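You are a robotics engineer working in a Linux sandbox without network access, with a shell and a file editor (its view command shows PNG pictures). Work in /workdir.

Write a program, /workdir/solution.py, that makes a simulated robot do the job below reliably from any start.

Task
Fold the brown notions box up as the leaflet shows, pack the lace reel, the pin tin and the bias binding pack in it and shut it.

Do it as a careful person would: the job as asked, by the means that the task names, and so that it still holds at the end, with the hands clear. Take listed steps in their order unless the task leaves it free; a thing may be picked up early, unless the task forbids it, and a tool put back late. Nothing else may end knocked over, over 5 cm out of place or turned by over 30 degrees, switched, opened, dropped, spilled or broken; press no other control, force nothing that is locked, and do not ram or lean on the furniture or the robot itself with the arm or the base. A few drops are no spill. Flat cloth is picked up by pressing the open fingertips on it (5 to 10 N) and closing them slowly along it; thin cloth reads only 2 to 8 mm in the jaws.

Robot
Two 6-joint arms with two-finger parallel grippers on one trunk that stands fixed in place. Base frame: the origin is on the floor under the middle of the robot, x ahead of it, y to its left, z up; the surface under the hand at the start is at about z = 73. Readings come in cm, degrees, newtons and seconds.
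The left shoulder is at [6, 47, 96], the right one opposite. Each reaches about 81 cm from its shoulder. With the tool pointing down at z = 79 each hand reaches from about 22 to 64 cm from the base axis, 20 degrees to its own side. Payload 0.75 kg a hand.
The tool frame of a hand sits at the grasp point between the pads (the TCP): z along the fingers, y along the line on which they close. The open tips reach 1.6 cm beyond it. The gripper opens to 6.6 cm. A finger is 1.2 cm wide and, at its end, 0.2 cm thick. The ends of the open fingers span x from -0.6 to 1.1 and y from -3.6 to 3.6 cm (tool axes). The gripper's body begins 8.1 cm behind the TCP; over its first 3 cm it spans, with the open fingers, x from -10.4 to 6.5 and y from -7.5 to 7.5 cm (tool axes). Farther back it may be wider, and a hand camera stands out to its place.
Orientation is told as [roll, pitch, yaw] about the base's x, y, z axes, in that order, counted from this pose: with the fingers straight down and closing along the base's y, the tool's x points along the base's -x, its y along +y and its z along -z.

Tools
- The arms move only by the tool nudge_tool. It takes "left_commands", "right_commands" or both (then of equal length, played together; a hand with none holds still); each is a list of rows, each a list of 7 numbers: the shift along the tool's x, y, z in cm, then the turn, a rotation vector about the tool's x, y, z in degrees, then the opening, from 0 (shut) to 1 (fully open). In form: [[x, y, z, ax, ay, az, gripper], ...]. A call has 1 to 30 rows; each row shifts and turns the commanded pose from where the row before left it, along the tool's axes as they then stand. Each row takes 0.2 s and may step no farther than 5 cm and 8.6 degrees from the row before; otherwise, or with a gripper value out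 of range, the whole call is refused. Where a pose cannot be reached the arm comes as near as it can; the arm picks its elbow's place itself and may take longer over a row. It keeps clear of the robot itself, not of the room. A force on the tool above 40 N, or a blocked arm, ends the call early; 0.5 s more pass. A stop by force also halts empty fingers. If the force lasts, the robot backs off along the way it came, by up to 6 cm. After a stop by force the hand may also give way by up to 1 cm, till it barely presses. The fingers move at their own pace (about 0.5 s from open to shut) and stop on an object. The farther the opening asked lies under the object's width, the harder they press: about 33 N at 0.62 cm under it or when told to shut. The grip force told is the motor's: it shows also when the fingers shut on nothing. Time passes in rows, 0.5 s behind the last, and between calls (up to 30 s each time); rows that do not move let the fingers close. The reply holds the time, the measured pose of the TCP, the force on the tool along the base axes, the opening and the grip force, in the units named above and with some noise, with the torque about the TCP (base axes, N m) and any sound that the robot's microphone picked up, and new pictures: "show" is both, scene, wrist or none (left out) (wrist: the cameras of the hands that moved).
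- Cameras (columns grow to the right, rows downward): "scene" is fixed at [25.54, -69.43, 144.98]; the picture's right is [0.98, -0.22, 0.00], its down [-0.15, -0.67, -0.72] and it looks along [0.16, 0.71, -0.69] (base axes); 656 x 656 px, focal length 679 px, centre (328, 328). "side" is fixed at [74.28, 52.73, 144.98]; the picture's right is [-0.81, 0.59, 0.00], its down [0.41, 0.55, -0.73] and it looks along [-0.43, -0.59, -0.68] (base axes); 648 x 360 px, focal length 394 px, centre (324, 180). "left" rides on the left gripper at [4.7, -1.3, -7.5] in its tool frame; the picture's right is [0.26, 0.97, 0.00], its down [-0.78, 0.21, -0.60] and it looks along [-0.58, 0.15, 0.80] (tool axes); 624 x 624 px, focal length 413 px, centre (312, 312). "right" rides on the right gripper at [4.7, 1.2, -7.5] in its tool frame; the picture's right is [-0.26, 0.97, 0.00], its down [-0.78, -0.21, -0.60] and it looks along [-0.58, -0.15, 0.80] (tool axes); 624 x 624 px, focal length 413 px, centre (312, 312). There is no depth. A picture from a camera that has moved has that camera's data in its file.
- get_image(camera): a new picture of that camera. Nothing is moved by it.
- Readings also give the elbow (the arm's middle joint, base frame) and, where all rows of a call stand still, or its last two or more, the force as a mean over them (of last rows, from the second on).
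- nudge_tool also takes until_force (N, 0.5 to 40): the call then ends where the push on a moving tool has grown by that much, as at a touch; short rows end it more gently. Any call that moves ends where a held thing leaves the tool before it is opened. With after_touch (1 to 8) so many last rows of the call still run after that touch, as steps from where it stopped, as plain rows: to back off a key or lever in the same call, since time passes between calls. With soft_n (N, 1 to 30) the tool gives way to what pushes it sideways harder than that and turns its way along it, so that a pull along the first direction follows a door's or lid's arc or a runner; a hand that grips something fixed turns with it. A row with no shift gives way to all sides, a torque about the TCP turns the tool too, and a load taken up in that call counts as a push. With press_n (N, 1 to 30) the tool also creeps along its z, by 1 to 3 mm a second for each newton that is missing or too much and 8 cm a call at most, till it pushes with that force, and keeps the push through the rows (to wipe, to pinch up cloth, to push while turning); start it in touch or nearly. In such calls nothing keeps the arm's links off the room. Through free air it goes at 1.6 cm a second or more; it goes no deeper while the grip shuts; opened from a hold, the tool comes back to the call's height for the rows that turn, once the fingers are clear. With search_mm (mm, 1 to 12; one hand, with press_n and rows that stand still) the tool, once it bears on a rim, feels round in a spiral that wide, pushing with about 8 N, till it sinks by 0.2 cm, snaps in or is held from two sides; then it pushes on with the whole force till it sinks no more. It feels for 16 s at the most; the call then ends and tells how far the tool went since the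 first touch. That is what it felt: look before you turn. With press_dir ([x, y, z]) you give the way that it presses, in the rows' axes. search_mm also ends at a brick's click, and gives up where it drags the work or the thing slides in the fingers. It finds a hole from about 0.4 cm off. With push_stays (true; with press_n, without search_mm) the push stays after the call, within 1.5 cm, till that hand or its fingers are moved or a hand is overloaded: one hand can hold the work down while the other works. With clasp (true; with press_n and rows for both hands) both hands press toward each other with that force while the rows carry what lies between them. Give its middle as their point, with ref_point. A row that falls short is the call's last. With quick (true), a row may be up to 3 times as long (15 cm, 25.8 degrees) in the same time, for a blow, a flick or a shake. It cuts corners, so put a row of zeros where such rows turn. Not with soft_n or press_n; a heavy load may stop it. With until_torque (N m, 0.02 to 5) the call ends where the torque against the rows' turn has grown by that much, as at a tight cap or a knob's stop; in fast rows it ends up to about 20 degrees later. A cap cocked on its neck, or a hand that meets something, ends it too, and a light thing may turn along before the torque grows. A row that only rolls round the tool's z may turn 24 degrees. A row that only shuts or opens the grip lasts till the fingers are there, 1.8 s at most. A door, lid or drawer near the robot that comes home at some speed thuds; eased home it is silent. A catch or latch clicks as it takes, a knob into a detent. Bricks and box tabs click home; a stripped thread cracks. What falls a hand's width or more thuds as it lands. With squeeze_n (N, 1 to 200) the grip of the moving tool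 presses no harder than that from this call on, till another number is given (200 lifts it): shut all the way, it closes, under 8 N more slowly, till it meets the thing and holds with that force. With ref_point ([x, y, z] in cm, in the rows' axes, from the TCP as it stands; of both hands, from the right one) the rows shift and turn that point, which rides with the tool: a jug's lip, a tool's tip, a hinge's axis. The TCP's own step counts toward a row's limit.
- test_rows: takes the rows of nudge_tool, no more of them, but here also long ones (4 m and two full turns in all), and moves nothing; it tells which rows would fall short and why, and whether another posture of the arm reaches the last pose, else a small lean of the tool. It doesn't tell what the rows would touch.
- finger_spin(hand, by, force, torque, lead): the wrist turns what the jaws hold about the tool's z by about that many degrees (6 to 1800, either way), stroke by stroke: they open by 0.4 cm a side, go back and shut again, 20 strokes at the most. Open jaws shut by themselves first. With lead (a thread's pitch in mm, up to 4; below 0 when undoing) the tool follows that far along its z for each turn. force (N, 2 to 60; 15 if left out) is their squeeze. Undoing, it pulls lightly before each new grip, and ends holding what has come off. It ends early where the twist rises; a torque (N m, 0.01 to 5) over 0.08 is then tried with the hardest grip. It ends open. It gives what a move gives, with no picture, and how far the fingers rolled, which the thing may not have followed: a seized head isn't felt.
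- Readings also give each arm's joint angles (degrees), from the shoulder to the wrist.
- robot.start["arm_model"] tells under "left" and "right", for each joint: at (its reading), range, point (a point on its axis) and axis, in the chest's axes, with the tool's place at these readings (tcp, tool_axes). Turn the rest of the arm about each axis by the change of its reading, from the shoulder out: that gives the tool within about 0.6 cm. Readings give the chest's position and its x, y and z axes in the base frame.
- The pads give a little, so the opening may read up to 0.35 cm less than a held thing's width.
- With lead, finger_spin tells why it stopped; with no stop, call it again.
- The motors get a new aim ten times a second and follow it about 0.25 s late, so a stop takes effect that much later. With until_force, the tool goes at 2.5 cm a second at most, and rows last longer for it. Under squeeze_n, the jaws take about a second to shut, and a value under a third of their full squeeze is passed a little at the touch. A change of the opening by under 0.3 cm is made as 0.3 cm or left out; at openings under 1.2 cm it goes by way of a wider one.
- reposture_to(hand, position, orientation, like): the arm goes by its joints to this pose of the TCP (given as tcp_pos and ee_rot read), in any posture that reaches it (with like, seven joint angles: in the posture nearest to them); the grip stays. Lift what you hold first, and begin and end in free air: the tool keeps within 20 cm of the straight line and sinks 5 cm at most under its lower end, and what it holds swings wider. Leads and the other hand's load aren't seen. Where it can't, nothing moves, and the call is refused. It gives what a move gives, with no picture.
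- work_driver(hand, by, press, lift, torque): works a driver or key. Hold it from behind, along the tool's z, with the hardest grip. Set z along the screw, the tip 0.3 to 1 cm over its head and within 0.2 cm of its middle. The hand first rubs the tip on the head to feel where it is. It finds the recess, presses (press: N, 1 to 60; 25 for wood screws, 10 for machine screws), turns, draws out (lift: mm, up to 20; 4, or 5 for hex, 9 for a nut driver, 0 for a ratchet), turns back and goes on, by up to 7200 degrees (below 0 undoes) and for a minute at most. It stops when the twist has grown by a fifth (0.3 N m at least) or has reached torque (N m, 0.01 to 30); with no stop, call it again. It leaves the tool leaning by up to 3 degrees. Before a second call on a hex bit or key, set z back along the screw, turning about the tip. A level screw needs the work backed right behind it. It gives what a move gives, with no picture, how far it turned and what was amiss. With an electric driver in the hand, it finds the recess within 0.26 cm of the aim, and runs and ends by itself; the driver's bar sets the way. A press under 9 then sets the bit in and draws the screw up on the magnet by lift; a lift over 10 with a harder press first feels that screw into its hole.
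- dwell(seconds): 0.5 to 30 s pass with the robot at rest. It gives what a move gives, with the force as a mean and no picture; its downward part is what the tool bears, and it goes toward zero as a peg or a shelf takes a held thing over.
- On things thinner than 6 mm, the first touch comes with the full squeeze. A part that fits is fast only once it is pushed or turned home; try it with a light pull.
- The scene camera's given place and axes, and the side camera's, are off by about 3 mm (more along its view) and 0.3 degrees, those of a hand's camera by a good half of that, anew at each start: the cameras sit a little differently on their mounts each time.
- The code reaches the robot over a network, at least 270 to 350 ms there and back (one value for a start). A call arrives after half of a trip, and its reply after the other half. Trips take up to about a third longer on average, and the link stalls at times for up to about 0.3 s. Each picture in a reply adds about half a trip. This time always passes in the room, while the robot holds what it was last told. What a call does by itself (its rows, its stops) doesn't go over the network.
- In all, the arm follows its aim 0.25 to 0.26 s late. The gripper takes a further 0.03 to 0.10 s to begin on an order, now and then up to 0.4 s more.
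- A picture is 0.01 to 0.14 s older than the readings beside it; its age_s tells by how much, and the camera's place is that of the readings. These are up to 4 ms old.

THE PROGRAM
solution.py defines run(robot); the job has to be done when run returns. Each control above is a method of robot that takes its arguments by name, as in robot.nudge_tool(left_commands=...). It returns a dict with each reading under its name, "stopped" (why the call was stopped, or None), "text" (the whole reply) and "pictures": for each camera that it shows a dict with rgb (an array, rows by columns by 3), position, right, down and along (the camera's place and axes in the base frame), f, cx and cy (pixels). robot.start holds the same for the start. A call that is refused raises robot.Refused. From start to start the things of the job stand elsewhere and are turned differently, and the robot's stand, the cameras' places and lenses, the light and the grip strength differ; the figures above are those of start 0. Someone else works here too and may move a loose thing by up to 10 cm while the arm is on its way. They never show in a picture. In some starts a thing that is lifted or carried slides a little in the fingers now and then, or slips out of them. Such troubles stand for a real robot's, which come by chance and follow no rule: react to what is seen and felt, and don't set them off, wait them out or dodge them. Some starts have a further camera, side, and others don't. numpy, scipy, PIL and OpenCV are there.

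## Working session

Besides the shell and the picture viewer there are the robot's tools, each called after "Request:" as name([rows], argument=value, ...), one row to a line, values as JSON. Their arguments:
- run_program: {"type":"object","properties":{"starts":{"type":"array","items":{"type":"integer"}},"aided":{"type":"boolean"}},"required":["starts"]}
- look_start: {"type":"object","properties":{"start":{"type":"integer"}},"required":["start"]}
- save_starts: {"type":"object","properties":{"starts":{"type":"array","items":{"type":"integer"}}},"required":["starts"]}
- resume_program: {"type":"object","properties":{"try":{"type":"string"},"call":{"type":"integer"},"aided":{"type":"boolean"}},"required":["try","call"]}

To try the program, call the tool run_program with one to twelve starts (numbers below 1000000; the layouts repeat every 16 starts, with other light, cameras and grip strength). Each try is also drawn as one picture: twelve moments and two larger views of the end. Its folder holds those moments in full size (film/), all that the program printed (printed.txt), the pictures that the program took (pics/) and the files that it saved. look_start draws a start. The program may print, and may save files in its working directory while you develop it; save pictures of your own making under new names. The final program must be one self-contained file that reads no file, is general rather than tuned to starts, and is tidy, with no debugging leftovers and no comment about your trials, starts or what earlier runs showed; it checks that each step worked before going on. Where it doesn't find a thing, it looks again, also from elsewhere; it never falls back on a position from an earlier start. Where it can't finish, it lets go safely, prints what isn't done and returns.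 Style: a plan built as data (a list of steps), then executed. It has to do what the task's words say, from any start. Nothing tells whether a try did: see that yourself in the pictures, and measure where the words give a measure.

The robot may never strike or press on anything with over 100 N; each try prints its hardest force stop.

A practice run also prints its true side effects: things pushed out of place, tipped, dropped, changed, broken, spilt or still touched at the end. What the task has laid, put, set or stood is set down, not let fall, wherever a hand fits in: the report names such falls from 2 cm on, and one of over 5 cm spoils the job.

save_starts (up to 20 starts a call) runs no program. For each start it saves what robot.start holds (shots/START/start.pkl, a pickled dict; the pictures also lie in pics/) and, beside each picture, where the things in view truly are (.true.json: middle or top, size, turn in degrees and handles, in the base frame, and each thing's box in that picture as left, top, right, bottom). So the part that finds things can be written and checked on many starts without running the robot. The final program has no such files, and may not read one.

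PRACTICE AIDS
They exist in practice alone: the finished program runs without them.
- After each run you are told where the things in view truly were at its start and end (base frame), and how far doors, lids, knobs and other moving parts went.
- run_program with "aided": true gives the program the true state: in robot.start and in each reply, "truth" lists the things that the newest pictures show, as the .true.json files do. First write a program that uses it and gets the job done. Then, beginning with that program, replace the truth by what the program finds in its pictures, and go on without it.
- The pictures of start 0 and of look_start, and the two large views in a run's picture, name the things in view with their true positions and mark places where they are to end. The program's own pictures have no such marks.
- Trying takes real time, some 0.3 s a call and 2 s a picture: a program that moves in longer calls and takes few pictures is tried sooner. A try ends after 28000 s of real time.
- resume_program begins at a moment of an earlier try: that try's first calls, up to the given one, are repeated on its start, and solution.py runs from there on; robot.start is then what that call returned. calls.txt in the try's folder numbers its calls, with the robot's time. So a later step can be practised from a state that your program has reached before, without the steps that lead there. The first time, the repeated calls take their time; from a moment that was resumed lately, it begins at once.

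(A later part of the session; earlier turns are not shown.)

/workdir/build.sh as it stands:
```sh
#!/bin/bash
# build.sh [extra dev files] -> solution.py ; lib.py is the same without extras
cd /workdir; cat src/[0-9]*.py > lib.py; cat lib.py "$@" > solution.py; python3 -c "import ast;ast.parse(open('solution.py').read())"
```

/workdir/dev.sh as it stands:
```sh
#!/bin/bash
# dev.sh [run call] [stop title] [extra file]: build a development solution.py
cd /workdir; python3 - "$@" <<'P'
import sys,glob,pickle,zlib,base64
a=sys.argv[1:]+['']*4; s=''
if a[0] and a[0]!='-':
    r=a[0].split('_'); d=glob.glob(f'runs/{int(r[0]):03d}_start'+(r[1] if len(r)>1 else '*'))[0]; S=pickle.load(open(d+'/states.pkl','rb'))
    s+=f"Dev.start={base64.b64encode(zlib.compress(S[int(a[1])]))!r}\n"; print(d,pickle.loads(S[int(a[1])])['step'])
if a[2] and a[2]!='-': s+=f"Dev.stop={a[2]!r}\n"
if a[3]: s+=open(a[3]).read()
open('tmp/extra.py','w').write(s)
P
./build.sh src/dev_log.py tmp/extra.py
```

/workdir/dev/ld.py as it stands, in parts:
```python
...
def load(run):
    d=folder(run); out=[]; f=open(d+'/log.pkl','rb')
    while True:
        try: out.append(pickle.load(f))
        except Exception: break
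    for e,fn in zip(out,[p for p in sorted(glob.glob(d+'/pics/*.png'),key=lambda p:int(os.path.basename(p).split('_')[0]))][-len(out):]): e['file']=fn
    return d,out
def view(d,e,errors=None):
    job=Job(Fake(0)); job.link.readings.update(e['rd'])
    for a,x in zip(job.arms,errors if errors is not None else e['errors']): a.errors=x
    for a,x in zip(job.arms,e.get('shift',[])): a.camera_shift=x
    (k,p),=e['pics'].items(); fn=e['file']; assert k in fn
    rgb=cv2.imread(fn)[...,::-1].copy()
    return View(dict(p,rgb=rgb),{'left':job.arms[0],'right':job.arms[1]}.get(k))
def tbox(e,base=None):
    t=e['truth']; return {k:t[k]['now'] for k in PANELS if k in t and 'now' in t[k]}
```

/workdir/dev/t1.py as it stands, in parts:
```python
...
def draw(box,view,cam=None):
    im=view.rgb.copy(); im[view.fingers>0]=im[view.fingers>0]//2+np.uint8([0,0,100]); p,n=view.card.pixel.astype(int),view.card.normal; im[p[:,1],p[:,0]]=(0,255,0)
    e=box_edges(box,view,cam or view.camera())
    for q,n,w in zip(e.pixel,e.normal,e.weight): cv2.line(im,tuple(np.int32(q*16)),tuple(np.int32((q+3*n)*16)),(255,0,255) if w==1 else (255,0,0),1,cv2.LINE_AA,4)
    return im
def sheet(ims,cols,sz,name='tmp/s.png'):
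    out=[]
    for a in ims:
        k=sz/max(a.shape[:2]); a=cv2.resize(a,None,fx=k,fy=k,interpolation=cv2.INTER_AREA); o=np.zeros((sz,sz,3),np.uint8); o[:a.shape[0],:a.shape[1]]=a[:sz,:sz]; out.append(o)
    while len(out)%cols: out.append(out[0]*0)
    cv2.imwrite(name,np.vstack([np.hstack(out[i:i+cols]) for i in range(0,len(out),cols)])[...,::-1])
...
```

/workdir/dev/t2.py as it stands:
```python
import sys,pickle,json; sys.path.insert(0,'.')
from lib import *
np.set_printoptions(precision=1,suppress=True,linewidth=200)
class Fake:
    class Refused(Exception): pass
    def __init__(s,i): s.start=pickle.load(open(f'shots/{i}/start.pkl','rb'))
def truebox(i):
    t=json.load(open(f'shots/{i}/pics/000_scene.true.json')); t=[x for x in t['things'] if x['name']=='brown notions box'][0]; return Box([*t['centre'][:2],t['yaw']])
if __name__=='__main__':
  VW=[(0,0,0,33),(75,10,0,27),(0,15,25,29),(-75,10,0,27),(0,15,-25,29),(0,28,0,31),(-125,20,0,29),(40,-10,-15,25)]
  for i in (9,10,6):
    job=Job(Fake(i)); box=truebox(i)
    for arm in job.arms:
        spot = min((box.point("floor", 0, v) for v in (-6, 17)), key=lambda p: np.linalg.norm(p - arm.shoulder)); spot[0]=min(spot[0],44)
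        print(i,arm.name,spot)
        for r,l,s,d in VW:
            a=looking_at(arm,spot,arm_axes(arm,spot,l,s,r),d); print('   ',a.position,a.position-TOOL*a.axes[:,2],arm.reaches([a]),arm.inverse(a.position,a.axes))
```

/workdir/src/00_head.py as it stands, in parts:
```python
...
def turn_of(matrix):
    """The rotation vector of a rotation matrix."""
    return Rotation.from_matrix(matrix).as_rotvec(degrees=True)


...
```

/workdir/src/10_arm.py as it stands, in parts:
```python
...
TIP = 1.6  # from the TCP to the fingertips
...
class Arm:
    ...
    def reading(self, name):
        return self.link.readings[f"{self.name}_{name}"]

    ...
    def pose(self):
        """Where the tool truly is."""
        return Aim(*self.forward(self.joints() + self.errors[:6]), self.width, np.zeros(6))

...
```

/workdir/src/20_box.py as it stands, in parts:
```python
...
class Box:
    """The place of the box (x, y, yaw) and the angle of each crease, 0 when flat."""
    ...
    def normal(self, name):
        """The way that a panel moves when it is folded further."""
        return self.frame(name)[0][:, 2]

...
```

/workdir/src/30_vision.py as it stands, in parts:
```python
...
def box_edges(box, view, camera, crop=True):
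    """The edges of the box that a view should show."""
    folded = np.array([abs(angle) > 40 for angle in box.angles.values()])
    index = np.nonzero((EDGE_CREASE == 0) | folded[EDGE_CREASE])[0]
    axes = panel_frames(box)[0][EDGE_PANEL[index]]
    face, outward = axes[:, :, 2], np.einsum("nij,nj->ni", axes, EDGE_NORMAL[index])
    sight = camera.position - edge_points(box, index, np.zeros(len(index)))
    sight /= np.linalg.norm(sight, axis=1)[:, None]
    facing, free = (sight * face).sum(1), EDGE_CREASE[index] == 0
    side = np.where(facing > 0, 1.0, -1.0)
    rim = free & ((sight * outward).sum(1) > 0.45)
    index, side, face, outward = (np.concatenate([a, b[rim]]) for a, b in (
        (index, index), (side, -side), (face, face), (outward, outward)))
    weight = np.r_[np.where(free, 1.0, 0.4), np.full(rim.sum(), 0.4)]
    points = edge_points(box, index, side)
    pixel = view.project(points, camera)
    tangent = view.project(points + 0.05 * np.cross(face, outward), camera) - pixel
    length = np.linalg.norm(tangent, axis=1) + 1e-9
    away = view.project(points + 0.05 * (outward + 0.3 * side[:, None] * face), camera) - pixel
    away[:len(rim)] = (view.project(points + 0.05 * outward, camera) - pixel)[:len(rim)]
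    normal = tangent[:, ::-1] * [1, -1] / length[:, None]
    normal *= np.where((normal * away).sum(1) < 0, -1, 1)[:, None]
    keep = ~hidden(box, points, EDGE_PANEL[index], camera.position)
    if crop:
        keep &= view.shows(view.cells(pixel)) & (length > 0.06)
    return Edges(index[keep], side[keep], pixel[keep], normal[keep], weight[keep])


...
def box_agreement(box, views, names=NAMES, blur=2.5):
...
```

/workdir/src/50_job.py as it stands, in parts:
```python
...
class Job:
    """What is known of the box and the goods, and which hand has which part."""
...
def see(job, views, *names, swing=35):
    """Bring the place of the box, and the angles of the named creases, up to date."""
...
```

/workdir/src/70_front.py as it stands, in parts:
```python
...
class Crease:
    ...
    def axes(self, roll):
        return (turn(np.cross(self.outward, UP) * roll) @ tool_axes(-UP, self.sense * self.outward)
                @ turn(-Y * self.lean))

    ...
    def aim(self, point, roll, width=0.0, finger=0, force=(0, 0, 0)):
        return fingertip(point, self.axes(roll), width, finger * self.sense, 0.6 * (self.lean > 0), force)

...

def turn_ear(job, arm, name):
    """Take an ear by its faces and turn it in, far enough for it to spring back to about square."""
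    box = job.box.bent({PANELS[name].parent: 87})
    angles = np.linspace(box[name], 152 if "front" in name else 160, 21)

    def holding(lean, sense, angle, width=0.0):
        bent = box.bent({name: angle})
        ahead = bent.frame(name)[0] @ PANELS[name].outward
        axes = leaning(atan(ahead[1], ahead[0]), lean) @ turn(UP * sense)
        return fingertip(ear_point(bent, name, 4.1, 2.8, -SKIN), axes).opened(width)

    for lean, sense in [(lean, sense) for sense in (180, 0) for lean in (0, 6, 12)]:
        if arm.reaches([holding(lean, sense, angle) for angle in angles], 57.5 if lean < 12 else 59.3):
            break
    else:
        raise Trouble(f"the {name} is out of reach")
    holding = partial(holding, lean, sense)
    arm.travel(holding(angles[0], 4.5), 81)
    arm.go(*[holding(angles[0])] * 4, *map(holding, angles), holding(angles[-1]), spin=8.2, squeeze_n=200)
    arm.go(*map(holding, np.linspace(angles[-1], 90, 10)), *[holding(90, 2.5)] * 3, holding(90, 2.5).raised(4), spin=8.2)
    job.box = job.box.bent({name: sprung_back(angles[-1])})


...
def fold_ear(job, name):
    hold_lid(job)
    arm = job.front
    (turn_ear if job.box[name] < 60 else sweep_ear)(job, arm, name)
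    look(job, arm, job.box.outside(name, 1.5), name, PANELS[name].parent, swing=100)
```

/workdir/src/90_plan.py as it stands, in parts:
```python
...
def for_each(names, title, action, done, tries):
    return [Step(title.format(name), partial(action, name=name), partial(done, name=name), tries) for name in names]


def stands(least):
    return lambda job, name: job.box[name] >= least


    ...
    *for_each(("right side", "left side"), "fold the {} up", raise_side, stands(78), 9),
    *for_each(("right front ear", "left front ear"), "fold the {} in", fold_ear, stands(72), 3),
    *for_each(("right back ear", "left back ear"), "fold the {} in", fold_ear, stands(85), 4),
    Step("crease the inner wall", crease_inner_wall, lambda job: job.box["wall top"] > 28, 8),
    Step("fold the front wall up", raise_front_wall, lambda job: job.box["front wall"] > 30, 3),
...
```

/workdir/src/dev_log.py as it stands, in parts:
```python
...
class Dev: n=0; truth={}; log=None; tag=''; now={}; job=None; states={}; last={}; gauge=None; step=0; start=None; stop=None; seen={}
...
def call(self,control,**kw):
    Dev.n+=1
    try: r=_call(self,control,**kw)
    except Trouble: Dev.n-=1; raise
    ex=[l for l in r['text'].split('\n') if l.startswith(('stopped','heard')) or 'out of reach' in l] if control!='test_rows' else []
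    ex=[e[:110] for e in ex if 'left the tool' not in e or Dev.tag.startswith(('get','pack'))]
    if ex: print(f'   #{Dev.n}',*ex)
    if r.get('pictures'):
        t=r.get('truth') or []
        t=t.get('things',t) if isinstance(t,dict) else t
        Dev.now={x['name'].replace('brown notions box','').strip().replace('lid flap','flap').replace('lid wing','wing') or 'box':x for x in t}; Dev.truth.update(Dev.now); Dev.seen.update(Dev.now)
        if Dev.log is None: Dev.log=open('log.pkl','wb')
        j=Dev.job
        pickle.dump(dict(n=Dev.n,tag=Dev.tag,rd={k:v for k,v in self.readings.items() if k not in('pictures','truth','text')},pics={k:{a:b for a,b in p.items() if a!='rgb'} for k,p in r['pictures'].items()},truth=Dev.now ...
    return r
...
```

Request:
run_program(starts=[5,6], aided=true)

```text
start 5: the program ran to its end; ended at 809 s after 396 calls; force stops 2, the hardest at 49 N; side effects: none; picture: runs/082_start5/film.png
truly, at the start (base frame, cm): brown notions box middle [43.2, -3.2, 73.1], turned -21.0 degrees; lace reel middle [71.1, 22.8, 73.9], turned 151.0 degrees; brown notions box inside top [43.3, -3.0, 73.3], turned -21.0 degrees; pin tin middle [35.5, -29.9, 73.9], turned 60.0 degrees; bias binding pack middle [41.3, 30.1, 73.8], turned -95.0 degrees; brown notions box inner wall middle [37.9, -17.0, 73.1], turned to 0.0 degrees (shut 90.0, open 0.0); brown notions box left front ear middle [29.5, -8.1, 73.1], turned to -0.0 degrees (shut 90.0, open 0.0); brown notions box wall top middle [38.9, -14.5, 73.1], turned to -0.0 degrees (shut 90.0, open 0.0); brown notions box front wall middle [39.9, -11.9, 73.1], turned to -0.0 degrees (shut 90.0, open 0.0); brown notions box left side middle [32.9, 0.8, 73.1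], turned to 0.0 degrees (shut 90.0, open 0.0); brown notions box left back ear middle [36.2, 9.4, 73.1], turned to 0.0 degrees (shut 90.0, open 0.0); brown notions box left lid wing middle [40.5, 17.6, 73.1], turned to 0.0 degrees (shut 90.0, open 0.0); brown notions box right front ear middle [50.1, -16.0, 73.1], turned to -0.0 degrees (shut 90.0, open 0.0); brown notions box right side middle [53.6, -7.2, 73.1], turned to 0.0 degrees (shut 90.0, open 0.0); brown notions box lid middle [49.7, 13.7, 73.1], turned to -0.0 degrees (shut 90.0, open 0.0); brown notions box back wall middle [46.6, 5.5, 73.1], turned to -0.0 degrees (shut 90.0, open 0.0)
truly, at the end (base frame, cm): brown notions box middle [39.9, -13.5, 73.2], turned 3.0 degrees; lace reel middle [59.9, 29.1, 73.9], turned 153.0 degrees; brown notions box inside top [39.9, -13.3, 73.3], turned 3.0 degrees; pin tin middle [35.9, -36.1, 73.9], turned 80.0 degrees; bias binding pack middle [38.5, 35.0, 73.8], turned -18.0 degrees; brown notions box inner wall middle [40.3, -21.2, 78.6], turned to 65.2 degrees (shut 90.0, open 0.0); brown notions box wall top middle [40.4, -23.3, 77.3], turned to 38.8 degrees (shut 90.0, open 0.0); brown notions box left front ear middle [34.0, -20.9, 76.0], turned to 79.9 degrees (shut 90.0, open 0.0); brown notions box front wall middle [40.3, -21.9, 75.0], turned to 51.6 degrees (shut 90.0, open 0.0); brown notions box left side middle [30.9, -13.9, 75.5], turned to 80.2 degrees (shut 90.0, open 0.0); brown notions box lid flap middle [38.5, 13.0, 73.2], turned to 1.2 degrees (shut 90.0, open 0.0); folded red blouse middle [46.8, 51.5, 75.7], turned -89.0 degrees; brown notions box left back ear middle [33.2, -7.1, 76.0], turned to 87.5 degrees (shut 90.0, open 0.0); folded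 red blouse middle [47.5, 50.7, 73.9], turned -91.0 degrees; brown notions box right side middle [48.9, -13.0, 75.5], turned to 81.0 degrees (shut 90.0, open 0.0); brown notions box left lid wing middle [29.0, 4.4, 73.2], turned to 0.2 degrees (shut 90.0, open 0.0)
truly, parts that move: brown notions box inner wall turns from 90 (shut) to 0 (open) degrees: 0 at the start, 0 to 115 on the way, 65.2 at the end; brown notions box left front ear turns from 90 (shut) to 0 (open) degrees: -0 at the start, -16 to 151.7 on the way, 79.9 at the end; brown notions box wall top turns from 90 (shut) to 0 (open) degrees: -0 at the start, -0.1 to 73.5 on the way, 38.8 at the end; brown notions box front wall turns from 90 (shut) to 0 (open) degrees: -0 at the start, -0.2 to 93.9 on the way, 51.6 at the end; brown notions box left side turns from 90 (shut) to 0 (open) degrees: 0 at the start, 0 to 144.9 on the way, 80.2 at the end; brown notions box left back ear turns from 90 (shut) to 0 (open) degrees: 0 at the start, -16.1 to 156.6 on the way, 87.5 at the end; brown notions box left lid wing turns from 90 (shut) to 0 (open) degrees: 0 at the start, 0 to 0.2 on the way, 0.2 at the end; brown notions box right front ear turns from 90 (shut) to 0 (open) degrees: -0 at the start, -13 to 150.6 on the way, 80.4 at the end
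2
206:fold the left side up #213 t=413 [ 38.1 -14.1  -1.7] [ 0.3  0.1 -0.7] LS=67/67
213:fold the left side up #221 t=428 [ 38.1 -14.1  -1.6] [ 0.2  0.  -0.6] LS=84/80! LF=-5/-6 LB=-6/-6
221:fold the right front ear i #227 t=446 [ 38.2 -14.   -1.8] [ 0.3  0.2 -0.8] RF=79/79
227:fold the left front ear in #233 t=467 [ 37.9 -14.1  -2.1] [ 0.2  0.1 -0.1] LF=80/80
233:fold the right back ear in #240 t=493 [ 37.5 -13.9  -2.8] [ 0.1  0.4 -0.8] RB=81/81
240:fold the right back ear in #245 t=504 [ 37.7 -14.1  -2. ] [ 0.3  0.2 -0. ] RS=71/70
245:fold the right back ear in #250 t=515 [ 37.6 -14.1  -2.3] [ 0.2  0.2 -0.3] RS=68/67 RB=88/88
250:fold the left back ear in #257 t=538 [ 37.6 -14.2  -2.4] [ 0.2  0.1 -0.4] LS=79/80 LB=84/84
257:fold the left back ear in #262 t=549 [ 36.5 -14.2  -5.1] [-0.9  0.1 -3.1] LS=78/67! LB=88/88
262:crease the inner wall #276 t=575 [ 37.6 -14.2  -2.7] [ 0.2  0.1 -0.7] LS=79/67!
276:crease the inner wall #292 t=604 [ 37.6 -14.2  -2.7] [ 0.2  0.1 -0.7] LS=80/67! IW=12/12
292:crease the inner wall #303 t=625 [ 37.6 -14.2  -2.7] [ 0.2  0.1 -0.7] LS=80/67! IW=23/22
303:crease the inner wall #314 t=647 [ 37.6 -14.2  -2.7] [ 0.2  0.1 -0.7] LS=79/67! IW=31/31
314:crease the inner wall #329 t=674 [ 37.6 -14.6  -2.5] [ 0.2 -0.3 -0.5] LS=80/67! LF=84/80! WT=43/37! IW=39/39
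329:fold the front wall up #337 t=691 [ 37.9 -14.1  -2.8] [ 0.3  0.1 -0.8] LS=79/68! LF=84/80! FW=35/34 WT=37/39
   #341 stopped in row 4 (right hand): the force on the tool passed its limit at 40 N (the readings are from after the
337:roll the inner wall over #341 t=703 [ 37.9 -14.1  -2.8] 
roll the inner wall over: stopped in row 4 (right hand): the force on the tool passed its limit at 40 N (the readings are from after the stop); the commanded pose is now the measured one
345:roll the inner wall over #360 t=738 [ 38.4 -12.9   0.7] [-0.1  1.   0.7] LF=90/80! FW=46/52! WT=43/40 IW=53/61!
360:roll the inner wall over #378 t=770 [ 38.9 -12.5   3.2] [-0.3  1.1  2.2] LF=91/80! FW=46/52! WT=54/40! IW=41/66!
roll the inner wall over: the front wall is not seen as expected
   #385 stopped in row 3 (right hand): the force on the tool passed its limit at 49 N (the readings are from after the
379:roll the inner wall over #385 t=789 [ 38.9 -12.5   3.2] 
roll the inner wall over: stopped in row 3 (right hand): the force on the tool passed its limit at 49 N (the readings are from after the stop); the commanded pose is now the measured one
Not done: roll the inner wall over; lock the tabs

start 6: the program ran to its end; ended at 601 s after 311 calls; force stops 6, the hardest at 43 N; side effects: none; picture: runs/082_start6/film.png
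truly, at the start (base frame, cm): brown notions box middle [43.5, -15.4, 73.1], turned 163.0 degrees; lace reel middle [55.2, 22.4, 73.9], turned -66.0 degrees; brown notions box inside top [43.5, -15.5, 73.3], turned 163.0 degrees; pin tin middle [37.2, -50.7, 73.9], turned 96.0 degrees; bias binding pack middle [44.5, 16.5, 73.8], turned 170.0 degrees; brown notions box left lid wing middle [47.9, -35.9, 73.1], turned to 0.0 degrees (shut 90.0, open 0.0); brown notions box lid middle [38.4, -32.7, 73.1], turned to -0.0 degrees (shut 90.0, open 0.0); brown notions box left back ear middle [51.5, -27.4, 73.1], turned to 0.0 degrees (shut 90.0, open 0.0); brown notions box back wall middle [40.9, -24.3, 73.1], turned to -0.0 degrees (shut 90.0, open 0.0); brown notions box lid flap middle [36.0, -40.7, 73.1], turned to 0.0 degrees (shut 90.0, open 0.0); brown notions box left side middle [54.1, -18.5, 73.1], turned to 0.0 degrees (shut 90.0, open 0.0); brown notions box right lid wing middle [28.7, -30.2, 73.1], turned to 0.0 degrees (shut 90.0, open 0.0); brown notions box right front ear middle [35.6, -3.1, 73.1], turned to -0.0 degrees (shut 90.0, open 0.0); brown notions box right back ear middle [30.3, -21.1, 73.1], turned to 0.0 degrees (shut 90.0, open 0.0); brown notions box inner wall middle [47.7, -1.2, 73.1], turned to -0.0 degrees (shut 90.0, open 0.0); brown notions box wall top middle [47.0, -3.8, 73.1], turned to -0.0 degrees (shut 90.0, open 0.0)
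truly, at the end (base frame, cm): brown notions box middle [37.5, 14.4, 73.2], turned -177.0 degrees; lace reel middle [55.9, 25.7, 73.9], turned -63.0 degrees; brown notions box inside top [37.5, 14.3, 73.3], turned -177.0 degrees; pin tin middle [37.2, -50.7, 73.9], turned 96.0 degrees; bias binding pack middle [62.4, 51.8, 73.8], turned -175.0 degrees; brown notions box right front ear middle [30.2, 21.2, 76.4], turned to 79.3 degrees (shut 90.0, open 0.0); brown notions box inner wall middle [36.7, 29.0, 74.1], turned to 24.7 degrees (shut 90.0, open 0.0); brown notions box wall top middle [36.8, 26.5, 73.2], turned to 0.1 degrees (shut 90.0, open 0.0); brown notions box front wall middle [37.0, 23.8, 73.2], turned to -0.0 degrees (shut 90.0, open 0.0); brown notions box left front ear middle [44.0, 21.8, 76.5], turned to 82.1 degrees (shut 90.0, open 0.0); folded red blouse middle [47.4, 41.9, 75.7], turned -94.0 degrees; brown notions box right side middle [27.9, 13.9, 75.4], turned to 68.6 degrees (shut 90.0, open 0.0); folded red blouse middle [47.8, 41.1, 73.9], turned -96.0 degrees; brown notions box lid flap middle [38.9, -12.0, 73.2], turned to 0.1 degrees (shut 90.0, open 0.0); brown notions box right back ear middle [30.8, 7.4, 76.4], turned to 86.7 degrees (shut 90.0, open 0.0); brown notions box left side middle [47.0, 15.0, 75.4], turned to 67.9 degrees (shut 90.0, open 0.0)
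truly, parts that move: brown notions box left lid wing turns from 90 (shut) to 0 (open) degrees: 0 at the start, 0 to 0.1 on the way, 0.1 at the end; brown notions box lid turns from 90 (shut) to 0 (open) degrees: -0 at the start, -0.3 to -0 on the way, -0.1 at the end; brown notions box left back ear turns from 90 (shut) to 0 (open) degrees: 0 at the start, -13.3 to 157.3 on the way, 86.9 at the end; brown notions box back wall turns from 90 (shut) to 0 (open) degrees: -0 at the start, -1 to 0.6 on the way, 0 at the end; brown notions box lid flap turns from 90 (shut) to 0 (open) degrees: 0 at the start, 0 to 1.1 on the way, 0.1 at the end; brown notions box left side turns from 90 (shut) to 0 (open) degrees: 0 at the start, 0 to 143.8 on the way, 67.9 at the end; brown notions box right lid wing turns from 90 (shut) to 0 (open) degrees: 0 at the start, 0 to 0.2 on the way, 0.2 at the end; brown notions box right front ear turns from 90 (shut) to 0 (open) degrees: -0 at the start, -16.6 to 151.6 on the way, 79.3 at the end
4] LS=69/68 RS=73/69! LB=87/87
   #237 stopped in row 6 (left hand): the force on the tool passed its limit at 40 N (the readings are from after the 
226:crease the inner wall #237 t=477 [ 37.1  14.3 183. ] [ 0.2 -0.4 -1. ] RS=73/69!
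crease the inner wall: stopped in row 6 (left hand): the force on the tool passed its limit at 40 N (the readings are from after the stop); the commanded pose is now the measured one
241:crease the inner wall #258 t=511 [ 37.1  14.3 182.9] [ 0.1 -0.4 -1.1] RS=73/69! IW=12/12
258:crease the inner wall #269 t=531 [ 37.1  14.3 182.8] [ 0.1 -0.4 -0.2] RS=73/69! IW=26/24
   #272 stopped in row 5 (left hand): the force on the tool passed its limit at 42 N (the readings are from after the 
269:crease the inner wall #272 t=537 [ 37.1  14.3 182.8] 
crease the inner wall: stopped in row 5 (left hand): the force on the tool passed its limit at 42 N (the readings are from after the stop); the commanded pose is now the measured one
   #279 stopped in row 6 (left hand): the force on the tool passed its limit at 42 N (the readings are from after the 
276:crease the inner wall #279 t=549 [ 37.1  14.3 182.8] 
crease the inner wall: stopped in row 6 (left hand): the force on the tool passed its limit at 42 N (the readings are from after the stop); the commanded pose is now the measured one
   #286 stopped in row 6 (left hand): the force on the tool passed its limit at 43 N (the readings are from after the 
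283:crease the inner wall #286 t=560 [ 37.1  14.3 182.8] 
crease the inner wall: stopped in row 6 (left hand): the force on the tool passed its limit at 43 N (the readings are from after the stop); the commanded pose is now the measured one
   #293 stopped in row 5 (left hand): the force on the tool passed its limit at 43 N (the readings are from after the 
290:crease the inner wall #293 t=572 [ 37.1  14.3 182.8] 
crease the inner wall: stopped in row 5 (left hand): the force on the tool passed its limit at 43 N (the readings are from after the stop); the commanded pose is now the measured one
   #300 stopped in row 5 (left hand): the force on the tool passed its limit at 43 N (the readings are from after the 
297:crease the inner wall #300 t=583 [ 37.1  14.3 182.8] 
crease the inner wall: stopped in row 5 (left hand): the force on the tool passed its limit at 43 N (the readings are from after the stop); the commanded pose is now the measured one
Not done: crease the inner wall; fold the front wall up; roll the inner wall over; lock the tabs
```

```bash
cd /workdir
python3 - <<'E'
p='src/dev_log.py'; s=open(p).read()
s=s.replace("""    ex=[l for l""","""    if control!='get_image' and Dev.job:
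        with open('trace.txt','a') as f:
            for a in self.arms:
                if f'{a.name}_commands' in kw or kw.get('hand')==a.name:
                    P,A=a.pose(),a.aim(); f.write(f"{Dev.n} {Dev.tag[:14]} {a.name[0]} rows={len(kw.get(a.name+'_commands',[]))} pn={kw.get('press_n','')} tip={(P.position+TIP*P.axes[:,2]).round(2)} off={(P.position-A.position).round(2)} rot={turn_of(P.axes@A.axes.T).round(1)} F={np.array(a.reading('ft_force')).round(0)} w={a.width} g={a.reading('gripper_force')} {(r['stopped'] or '')[:40]} {r.get('heard') or ''}\\n")
    ex=[l for l""",1)
open(p,'w').write(s)
p='src/90_plan.py'; s=open(p).read()
s=s.replace('''    *for_each(("right front ear", "left front ear"), "fold the {} in", fold_ear, stands(72), 3),
    *for_each(("right back ear", "left back ear"), "fold the {} in", fold_ear, stands(85), 4),
''','''    *for_each(("right front ear", "left front ear", "right back ear", "left back ear"),
              "fold the {} in", fold_ear, stands(72), 3),
''')
open(p,'w').write(s)
p='src/70_front.py'; s=open(p).read()
s=s.replace("    (turn_ear if job.box[name] < 60 else sweep_ear)(job, arm, name)\n","    turn_ear(job, arm, name)\n")
open(p,'w').write(s)
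E
grep -n "fold the\|crease" runs/082_start6/printed.txt | cut -c1-150 | head -24; head -22 runs/082_start5/printed.txt | cut -c1-150
```

```text
7:97:fold the right side up #116 t=212 [ 38.4  13.7 179.7] [ 0.2 -0.5 -0.3] RS=22/20
8:116:fold the right side up #127 t=232 [ 38.4  13.7 179.7] [ 0.1 -0.5 -0.3] RS=33/32
9:127:fold the right side up #134 t=247 [ 38.3  13.8 180. ] [ 0.1 -0.4 -0. ] RS=68/68
10:134:fold the right side up #142 t=261 [ 38.4  13.8 179.7] [ 0.1 -0.4 -0.3] RS=83/79! RF=-5/-6 RB=-5/-6
11:142:fold the left side up #158 t=289 [ 38.3  14.  180.2] [ 0.3 -0.3 -0.8] LS=21/18
12:158:fold the left side up #169 t=309 [ 37.7  14.1 181.5] [ 0.2 -0.3 -0.5] LS=26/25
13:169:fold the left side up #176 t=324 [ 37.6  14.3 181.7] [ 0.2 -0.2 -0.3] LS=68/68 LB=-4/-1
14:176:fold the left side up #184 t=339 [ 37.4  14.3 182.1] [ 0.1 -0.3 -0.9] LS=80/80 LF=-5/-4
15:184:fold the right front ear i #191 t=362 [ 37.1  14.2 182.4] [ 0.  -0.4 -0.6] RF=80/80
16:191:fold the left front ear in #197 t=380 [ 37.5  14.2 183.7] [ 0.4 -0.4  0.7] LF=68/79!
17:197:fold the left front ear in #202 t=389 [ 37.4  14.2 183.4] [ 0.3 -0.4  0.4] LS=71/68 LF=84/82
18:202:fold the right back ear in #209 t=412 [ 37.2  14.1 182.5] [ 0.1 -0.5 -0.5] RB=83/83
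19:209:fold the right back ear in #214 t=422 [ 36.9  14.1 182.9] [-0.2 -0.5 -0.1] RS=73/69! RB=87/87
20:214:fold the left back ear in #221 t=448 [ 37.   14.3 183.2] [ 0.1 -0.4 -0.8] LS=79/81 RS=73/69! LB=83/84
21:221:fold the left back ear in #226 t=458 [ 37.1  14.3 182.6] [ 0.2 -0.4 -1.4] LS=69/68 RS=73/69! LB=87/87
23:226:crease the inner wall #237 t=477 [ 37.1  14.3 183. ] [ 0.2 -0.4 -1. ] RS=73/69!
24:crease the inner wall: stopped in row 6 (left hand): the force on the tool passed its limit at 40 N (the readings are from after the stop); the com
25:241:crease the inner wall #258 t=511 [ 37.1  14.3 182.9] [ 0.1 -0.4 -1.1] RS=73/69! IW=12/12
26:258:crease the inner wall #269 t=531 [ 37.1  14.3 182.8] [ 0.1 -0.4 -0.2] RS=73/69! IW=26/24
28:269:crease the inner wall #272 t=537 [ 37.1  14.3 182.8] 
29:crease the inner wall: stopped in row 5 (left hand): the force on the tool passed its limit at 42 N (the readings are from after the stop); the com
31:276:crease the inner wall #279 t=549 [ 37.1  14.3 182.8] 
32:crease the inner wall: stopped in row 6 (left hand): the force on the tool passed its limit at 42 N (the readings are from after the stop); the com
34:283:crease the inner wall #286 t=560 [ 37.1  14.3 182.8] 
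0:find the blank #42 t=74 [ 43.4  -3.1 -21.5] [ 0.2  0.1 -0.5]
42:find the goods #54 t=97 [ 43.4  -3.1 -21.5] [ 0.2  0.1 -0.5]
54:get the lace reel out of t #67 t=120 [ 43.4  -3.1 -21.5] [ 0.2  0.1 -0.5]
67:get the pin tin out of the #80 t=144 [ 43.4  -3.1 -21.5] [ 0.2  0.1 -0.5]
80:get the bias binding pack  #87 t=162 [ 43.4  -3.1 -21.5] [ 0.2  0.1 -0.5]
get the bias binding pack out of the way: the bias binding pack is not in the hand
91:get the bias binding pack  #105 t=191 [ 43.4  -3.1 -21.5] [ 0.2  0.1 -0.5]
105:get the bias binding pack  #118 t=219 [ 43.4  -3.1 -21.5] [ 0.2  0.1 -0.5]
118:lay the blank ready #127 t=242 [ 38.9 -11.9  -6.3] [ 0.2  0.1 -0.3]
127:lay the blank ready #134 t=258 [ 37.8 -13.8  -1.6] [ 0.2  0.1 -0.6]
134:fold the right side up #153 t=293 [ 37.8 -13.9  -1.9] [0.3 0.1 0.1] RS=19/15!
153:fold the right side up #164 t=315 [ 37.6 -13.9  -2.3] [ 0.2  0.2 -0.3] RS=27/26
164:fold the right side up #171 t=331 [ 37.5 -14.   -2.7] [ 0.2  0.2 -0.7] RS=67/67
171:fold the right side up #179 t=346 [ 37.5 -14.   -2.8] [ 0.3  0.2 -0.8] RS=80/81 RF=-4/-5 RB=-5/-5
179:fold the left side up #195 t=375 [ 37.5 -14.1  -2.8] [ 0.2  0.1 -0.8] LS=22/20
195:fold the left side up #206 t=397 [ 37.7 -14.1  -2.4] [ 0.2  0.1 -0.4] LS=32/32
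206:fold the left side up #213 t=413 [ 38.1 -14.1  -1.7] [ 0.3  0.1 -0.7] LS=67/67
213:fold the left side up #221 t=428 [ 38.1 -14.1  -1.6] [ 0.2  0.  -0.6] LS=84/80! LF=-5/-6 LB=-6/-6
221:fold the right front ear i #227 t=446 [ 38.2 -14.   -1.8] [ 0.3  0.2 -0.8] RF=79/79
227:fold the left front ear in #233 t=467 [ 37.9 -14.1  -2.1] [ 0.2  0.1 -0.1] LF=80/80
233:fold the right back ear in #240 t=493 [ 37.5 -13.9  -2.8] [ 0.1  0.4 -0.8] RB=81/81
240:fold the right back ear in #245 t=504 [ 37.7 -14.1  -2. ] [ 0.3  0.2 -0. ] RS=71/70
```

```bash
cd /workdir && ./build.sh && cat dev/t1.py | head -30; cat > tmp/a.py <<'E'
import sys; sys.path.insert(0,'dev')
from ld import *
ims=[]
for run,ns in (('82_5',(221,262,329,337)),('82_6',(197,142))):
    d,L=load(run)
    for i,e in enumerate(L):
        if e['n'] in ns:
            v=view(d,e); nxt=L[i+1]['box']; b=Box(*nxt)
            ims.append(draw(b,v))
sheet(ims,3,440,'tmp/s.png')
E
python3 tmp/a.py
```

```text
import sys,pickle,json,time; sys.path.insert(0,'.')
from lib import *
np.set_printoptions(precision=2,suppress=True,linewidth=200)
def draw(box,view,cam=None):
    im=view.rgb.copy(); im[view.fingers>0]=im[view.fingers>0]//2+np.uint8([0,0,100]); p,n=view.card.pixel.astype(int),view.card.normal; im[p[:,1],p[:,0]]=(0,255,0)
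    e=box_edges(box,view,cam or view.camera())
    for q,n,w in zip(e.pixel,e.normal,e.weight): cv2.line(im,tuple(np.int32(q*16)),tuple(np.int32((q+3*n)*16)),(255,0,255) if w==1 else (255,0,0),1,cv2.LINE_AA,4)
    return im
def sheet(ims,cols,sz,name='tmp/s.png'):
    out=[]
    for a in ims:
        k=sz/max(a.shape[:2]); a=cv2.resize(a,None,fx=k,fy=k,interpolation=cv2.INTER_AREA); o=np.zeros((sz,sz,3),np.uint8); o[:a.shape[0],:a.shape[1]]=a[:sz,:sz]; out.append(o)
    while len(out)%cols: out.append(out[0]*0)
    cv2.imwrite(name,np.vstack([np.hstack(out[i:i+cols]) for i in range(0,len(out),cols)])[...,::-1])
if __name__=='__main__':
    ims=[]
    for i in range(16):
        s=pickle.load(open(f'shots/{i}/start.pkl','rb')); t=json.load(open(f'shots/{i}/pics/000_scene.true.json')); t=[x for x in t['things'] if x['name']=='brown notions box'][0]
        V=[View(s['pictures']['scene'])]; t0=time.time(); b=find_blank(V); a=box_agreement(b,V)
        print(i,b.place-[*t['centre'][:2],t['yaw']],a,round(a[0]/a[1],2),round(time.time()-t0,1),s['chest position']); ims.append(draw(b,V[0]))
    sheet([ims[i] for i in(0,11,13,15)],2,656)
```

View /workdir/tmp/s.png

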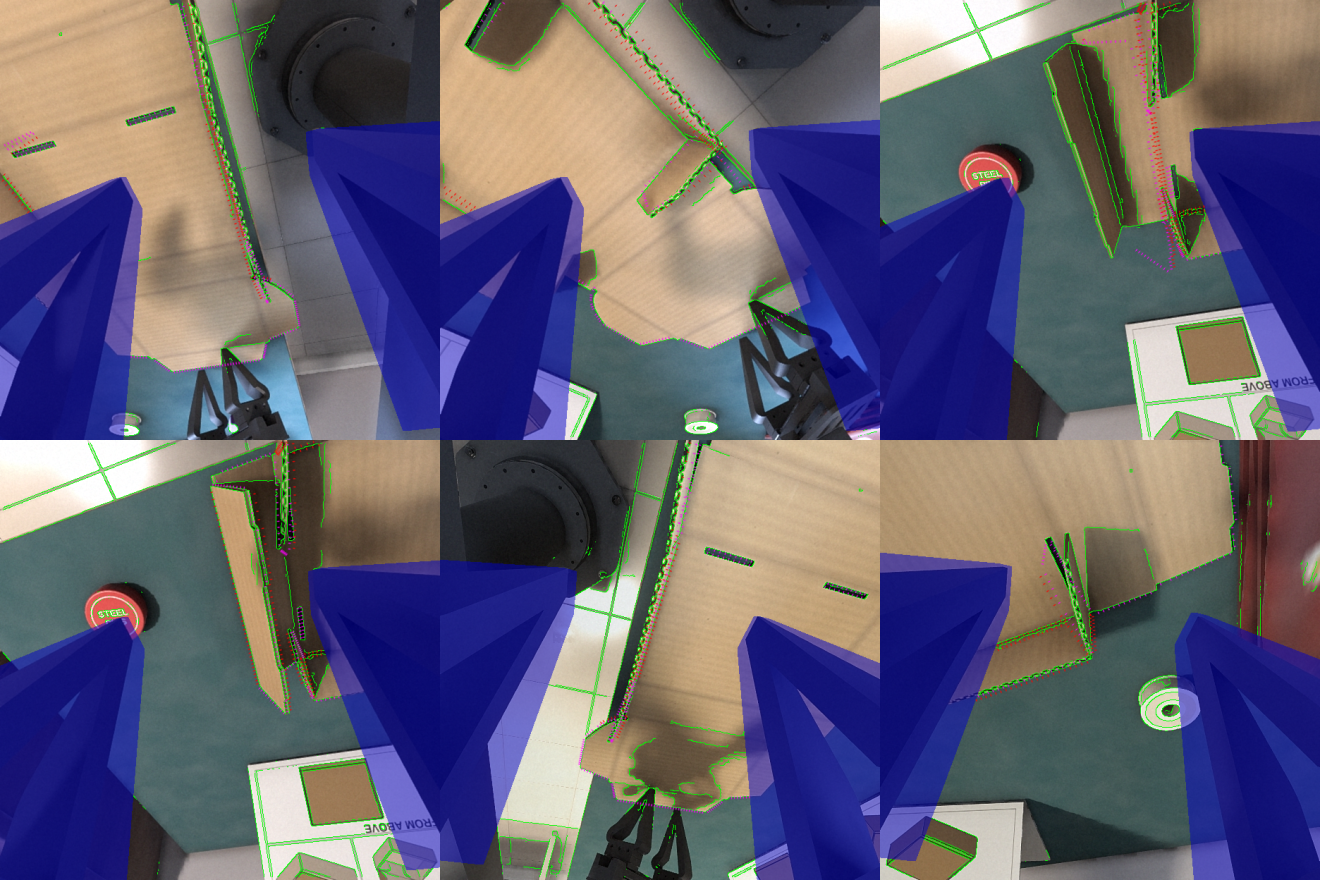

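```bash
cd /workdir; for r in 081_start5 082_start5 082_start6; do ls -l --time-style=full-iso runs/$r/solution.py runs/$r/printed.txt | cut -c30-90; ls -l --time-style=full-iso runs/$r/pics | sed -n '2p;$p' | cut -c30-100; ls runs/$r/pics | wc -l; done; nproc
```

```text
7 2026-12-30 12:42:01.349686973 +0000 runs/081_start5/printed
4 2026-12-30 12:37:20.395303319 +0000 runs/081_start5/solutio
96 1970-01-01 00:00:00.000000000 +0000 131_right.json
64 1970-01-01 00:00:00.000000000 +0000 251_right.png
30
8 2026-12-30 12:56:18.459436405 +0000 runs/082_start5/printed
9 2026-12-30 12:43:56.575726475 +0000 runs/082_start5/solutio
95 1970-01-01 00:00:00.000000000 +0000 000_left.json
37 1970-01-01 00:00:00.000000000 +0000 427_side.png
146
6 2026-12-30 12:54:35.145393363 +0000 runs/082_start6/printed
9 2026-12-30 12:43:56.401260015 +0000 runs/082_start6/solutio
95 1970-01-01 00:00:00.000000000 +0000 000_left.json
66 1970-01-01 00:00:00.000000000 +0000 313_left.png
112
2
```

```bash
cd /workdir && cat > dev/bench.py <<'E'
# python3 dev/bench.py run... : refit each hand picture from a perturbed truth, report errors
import sys; sys.path.insert(0,'dev')
from ld import *
import lib
rng=np.random.default_rng(1); E={}
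for run in sys.argv[1:]:
    d,L=load(run); known={}
    for i,e in enumerate(L):
        t=tbox(e); prev=dict(known); known.update(t)
        if not e['box'] or e['tag'].startswith(('find','get','lay')) or list(e['pics'])[0] not in('left','right'): continue
        names=[k for k in t if abs(t[k]-prev.get(k,0))>2.5 and abs(t[k])>10]
        if not names: continue
        v=view(d,e); job=Job(Fake(0)); job.link.fixed_views=lambda:[]
        job.box=Box(e['box'][0],{k:(a+rng.normal()*(8 if k in names else 2) if abs(a)>3 else 0) for k,a in known.items()})
        ok=see(job,[v],*names); b=job.box; T=e['truth'].get('box')
        dp=(b.place-[*T['centre'][:2],T['yaw']]) if T else np.zeros(3); dp[2]=(dp[2]+90)%180-90
        g,c=box_agreement(b,[v]); err={k:b[k]-t[k] for k in names}
        for k in names: E.setdefault(k.split()[-1],[]).append(err[k])
        if max(map(abs,err.values()))>3.5 or not ok: print(run,e['n'],ok,round(g/c,2),round(c),dp.round(1),{k:(round(b[k]),round(t[k])) for k in names})
for k,x in E.items(): print(k,len(x),'mean %.1f rms %.1f max %.0f'%(np.mean(x),np.sqrt(np.mean(np.square(x))),np.abs(x).max()))
E
time python3 dev/bench.py 82_5 82_6
python3 - <<'E'
p='src/30_vision.py'; s=open(p).read()
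s=s.replace("weight = np.r_[np.where(free, 1.0, 0.4), np.full(rim.sum(), 0.4)]","weight = np.r_[np.where(free & ~rim, 1.0, 0.4), np.ones(rim.sum())]")
open(p,'w').write(s)
E
./build.sh; python3 dev/bench.py 82_5 82_6
```

```text
82_5 153 True 0.99 196 [0.3 0.1 0.1] {'right side': (19, 15)}
82_5 179 True 0.77 239 [0.9 0.2 1. ] {'right side': (88, 81)}
82_5 360 True 0.79 169 [ 0.1 -0.  -0.6] {'front wall': (54, 52), 'inner wall': (59, 61), 'left side': (86, 80)}
side 24 mean 1.2 rms 2.5 max 8
ear 14 mean 0.1 rms 0.9 max 2
wall 10 mean 0.0 rms 1.3 max 2
top 1 mean 0.4 rms 0.4 max 0
82_5 153 True 0.98 196 [0.3 0.1 0.1] {'right side': (19, 15)}
82_5 329 True 0.94 273 [ 0.2  0.2 -0.8] {'wall top': (35, 37), 'inner wall': (43, 39)}
82_5 360 True 0.77 175 [ 0.1 -0.1 -0.5] {'front wall': (54, 52), 'inner wall': (59, 61), 'left side': (84, 80)}
side 24 mean 1.0 rms 1.9 max 4
ear 14 mean 0.3 rms 0.6 max 2
wall 10 mean 0.6 rms 1.8 max 4
top 1 mean -1.9 rms 1.9 max 2
real	0m8.066s
user	0m7.900s
sys	0m0.290s
```

```bash
cd /workdir && cat > tmp/x.py <<'E'
PLAN=[s._replace(tries=2) if s.title.startswith('crease the inner') else s for s in PLAN]
E
./dev.sh 82_6 226 "fold the front wall" tmp/x.py
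```

```text
runs/082_start6 crease the inner wall
```

Request:
resume_program(try="082_start6", call=226, aided=true)

```text
start 6: the program ran to its end; ended at 526 s after 40 calls; force stops 1, the hardest at 40 N; side effects: none; picture: runs/083_start6/film.png
truly, at the start (base frame, cm): brown notions box middle [43.5, -15.4, 73.1], turned 163.0 degrees; lace reel middle [55.2, 22.4, 73.9], turned -66.0 degrees; brown notions box inside top [43.5, -15.5, 73.3], turned 163.0 degrees; pin tin middle [37.2, -50.7, 73.9], turned 96.0 degrees; bias binding pack middle [44.5, 16.5, 73.8], turned 170.0 degrees; brown notions box left lid wing middle [47.9, -35.9, 73.1], turned to 0.0 degrees (shut 90.0, open 0.0); brown notions box lid middle [38.4, -32.7, 73.1], turned to -0.0 degrees (shut 90.0, open 0.0); brown notions box left back ear middle [51.5, -27.4, 73.1], turned to 0.0 degrees (shut 90.0, open 0.0); brown notions box back wall middle [40.9, -24.3, 73.1], turned to -0.0 degrees (shut 90.0, open 0.0); brown notions box lid flap middle [36.0, -40.7, 73.1], turned to 0.0 degrees (shut 90.0, open 0.0); brown notions box left side middle [54.1, -18.5, 73.1], turned to 0.0 degrees (shut 90.0, open 0.0); brown notions box right lid wing middle [28.7, -30.2, 73.1], turned to 0.0 degrees (shut 90.0, open 0.0); brown notions box right front ear middle [35.6, -3.1, 73.1], turned to -0.0 degrees (shut 90.0, open 0.0); brown notions box right back ear middle [30.3, -21.1, 73.1], turned to 0.0 degrees (shut 90.0, open 0.0); brown notions box inner wall middle [47.7, -1.2, 73.1], turned to -0.0 degrees (shut 90.0, open 0.0); brown notions box wall top middle [47.0, -3.8, 73.1], turned to -0.0 degrees (shut 90.0, open 0.0)
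truly, at the end (base frame, cm): brown notions box middle [37.1, 14.6, 73.2], turned -177.0 degrees; lace reel middle [55.9, 25.7, 73.9], turned -63.0 degrees; brown notions box inside top [37.1, 14.4, 73.3], turned -177.0 degrees; pin tin middle [37.2, -50.7, 73.9], turned 96.0 degrees; bias binding pack middle [62.4, 51.8, 73.8], turned -175.0 degrees; brown notions box right front ear middle [29.9, 21.3, 76.4], turned to 79.4 degrees (shut 90.0, open 0.0); brown notions box inner wall middle [36.2, 29.3, 73.7], turned to 13.4 degrees (shut 90.0, open 0.0); brown notions box wall top middle [36.4, 26.6, 73.2], turned to 0.7 degrees (shut 90.0, open 0.0); brown notions box front wall middle [36.6, 23.9, 73.2], turned to -0.0 degrees (shut 90.0, open 0.0); brown notions box left front ear middle [43.6, 22.0, 76.5], turned to 82.2 degrees (shut 90.0, open 0.0); folded red blouse middle [47.3, 41.9, 75.7], turned -93.0 degrees; brown notions box right side middle [27.6, 14.0, 75.4], turned to 68.6 degrees (shut 90.0, open 0.0); folded red blouse middle [47.7, 41.1, 73.9], turned -94.0 degrees; brown notions box left side middle [46.7, 15.2, 75.4], turned to 67.9 degrees (shut 90.0, open 0.0); brown notions box right back ear middle [30.5, 7.5, 76.4], turned to 86.8 degrees (shut 90.0, open 0.0); brown notions box lid flap middle [38.7, -11.8, 73.2], turned to 0.1 degrees (shut 90.0, open 0.0)
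truly, parts that move: brown notions box left lid wing turns from 90 (shut) to 0 (open) degrees: 0 at the start, 0 to 0.1 on the way, 0.1 at the end; brown notions box lid turns from 90 (shut) to 0 (open) degrees: -0 at the start, -0.3 to -0 on the way, -0.1 at the end; brown notions box left back ear turns from 90 (shut) to 0 (open) degrees: 0 at the start, -13.3 to 157.3 on the way, 87 at the end; brown notions box back wall turns from 90 (shut) to 0 (open) degrees: -0 at the start, -1 to 0.6 on the way, 0.1 at the end; brown notions box lid flap turns from 90 (shut) to 0 (open) degrees: 0 at the start, 0 to 1.1 on the way, 0.1 at the end; brown notions box left side turns from 90 (shut) to 0 (open) degrees: 0 at the start, 0 to 143.8 on the way, 67.9 at the end; brown notions box right lid wing turns from 90 (shut) to 0 (open) degrees: 0 at the start, 0 to 0.2 on the way, 0.2 at the end; brown notions box right front ear turns from 90 (shut) to 0 (open) degrees: -0 at the start, -16.6 to 151.6 on the way, 79.4 at the end
   #237 stopped in row 6 (left hand): the force on the tool passed its limit at 40 N (the readings are from after the 
226:crease the inner wall #237 t=477 [ 37.   14.3 182.9] [ 0.1 -0.4 -1.1] RS=73/69!
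crease the inner wall: stopped in row 6 (left hand): the force on the tool passed its limit at 40 N (the readings are from after the stop); the commanded pose is now the measured one
241:crease the inner wall #259 t=513 [ 37.2  14.2 182.7] [ 0.1 -0.3 -0.3] RS=73/69! IW=13/13
Not done: crease the inner wall; fold the front wall up; roll the inner wall over; lock the tabs
```

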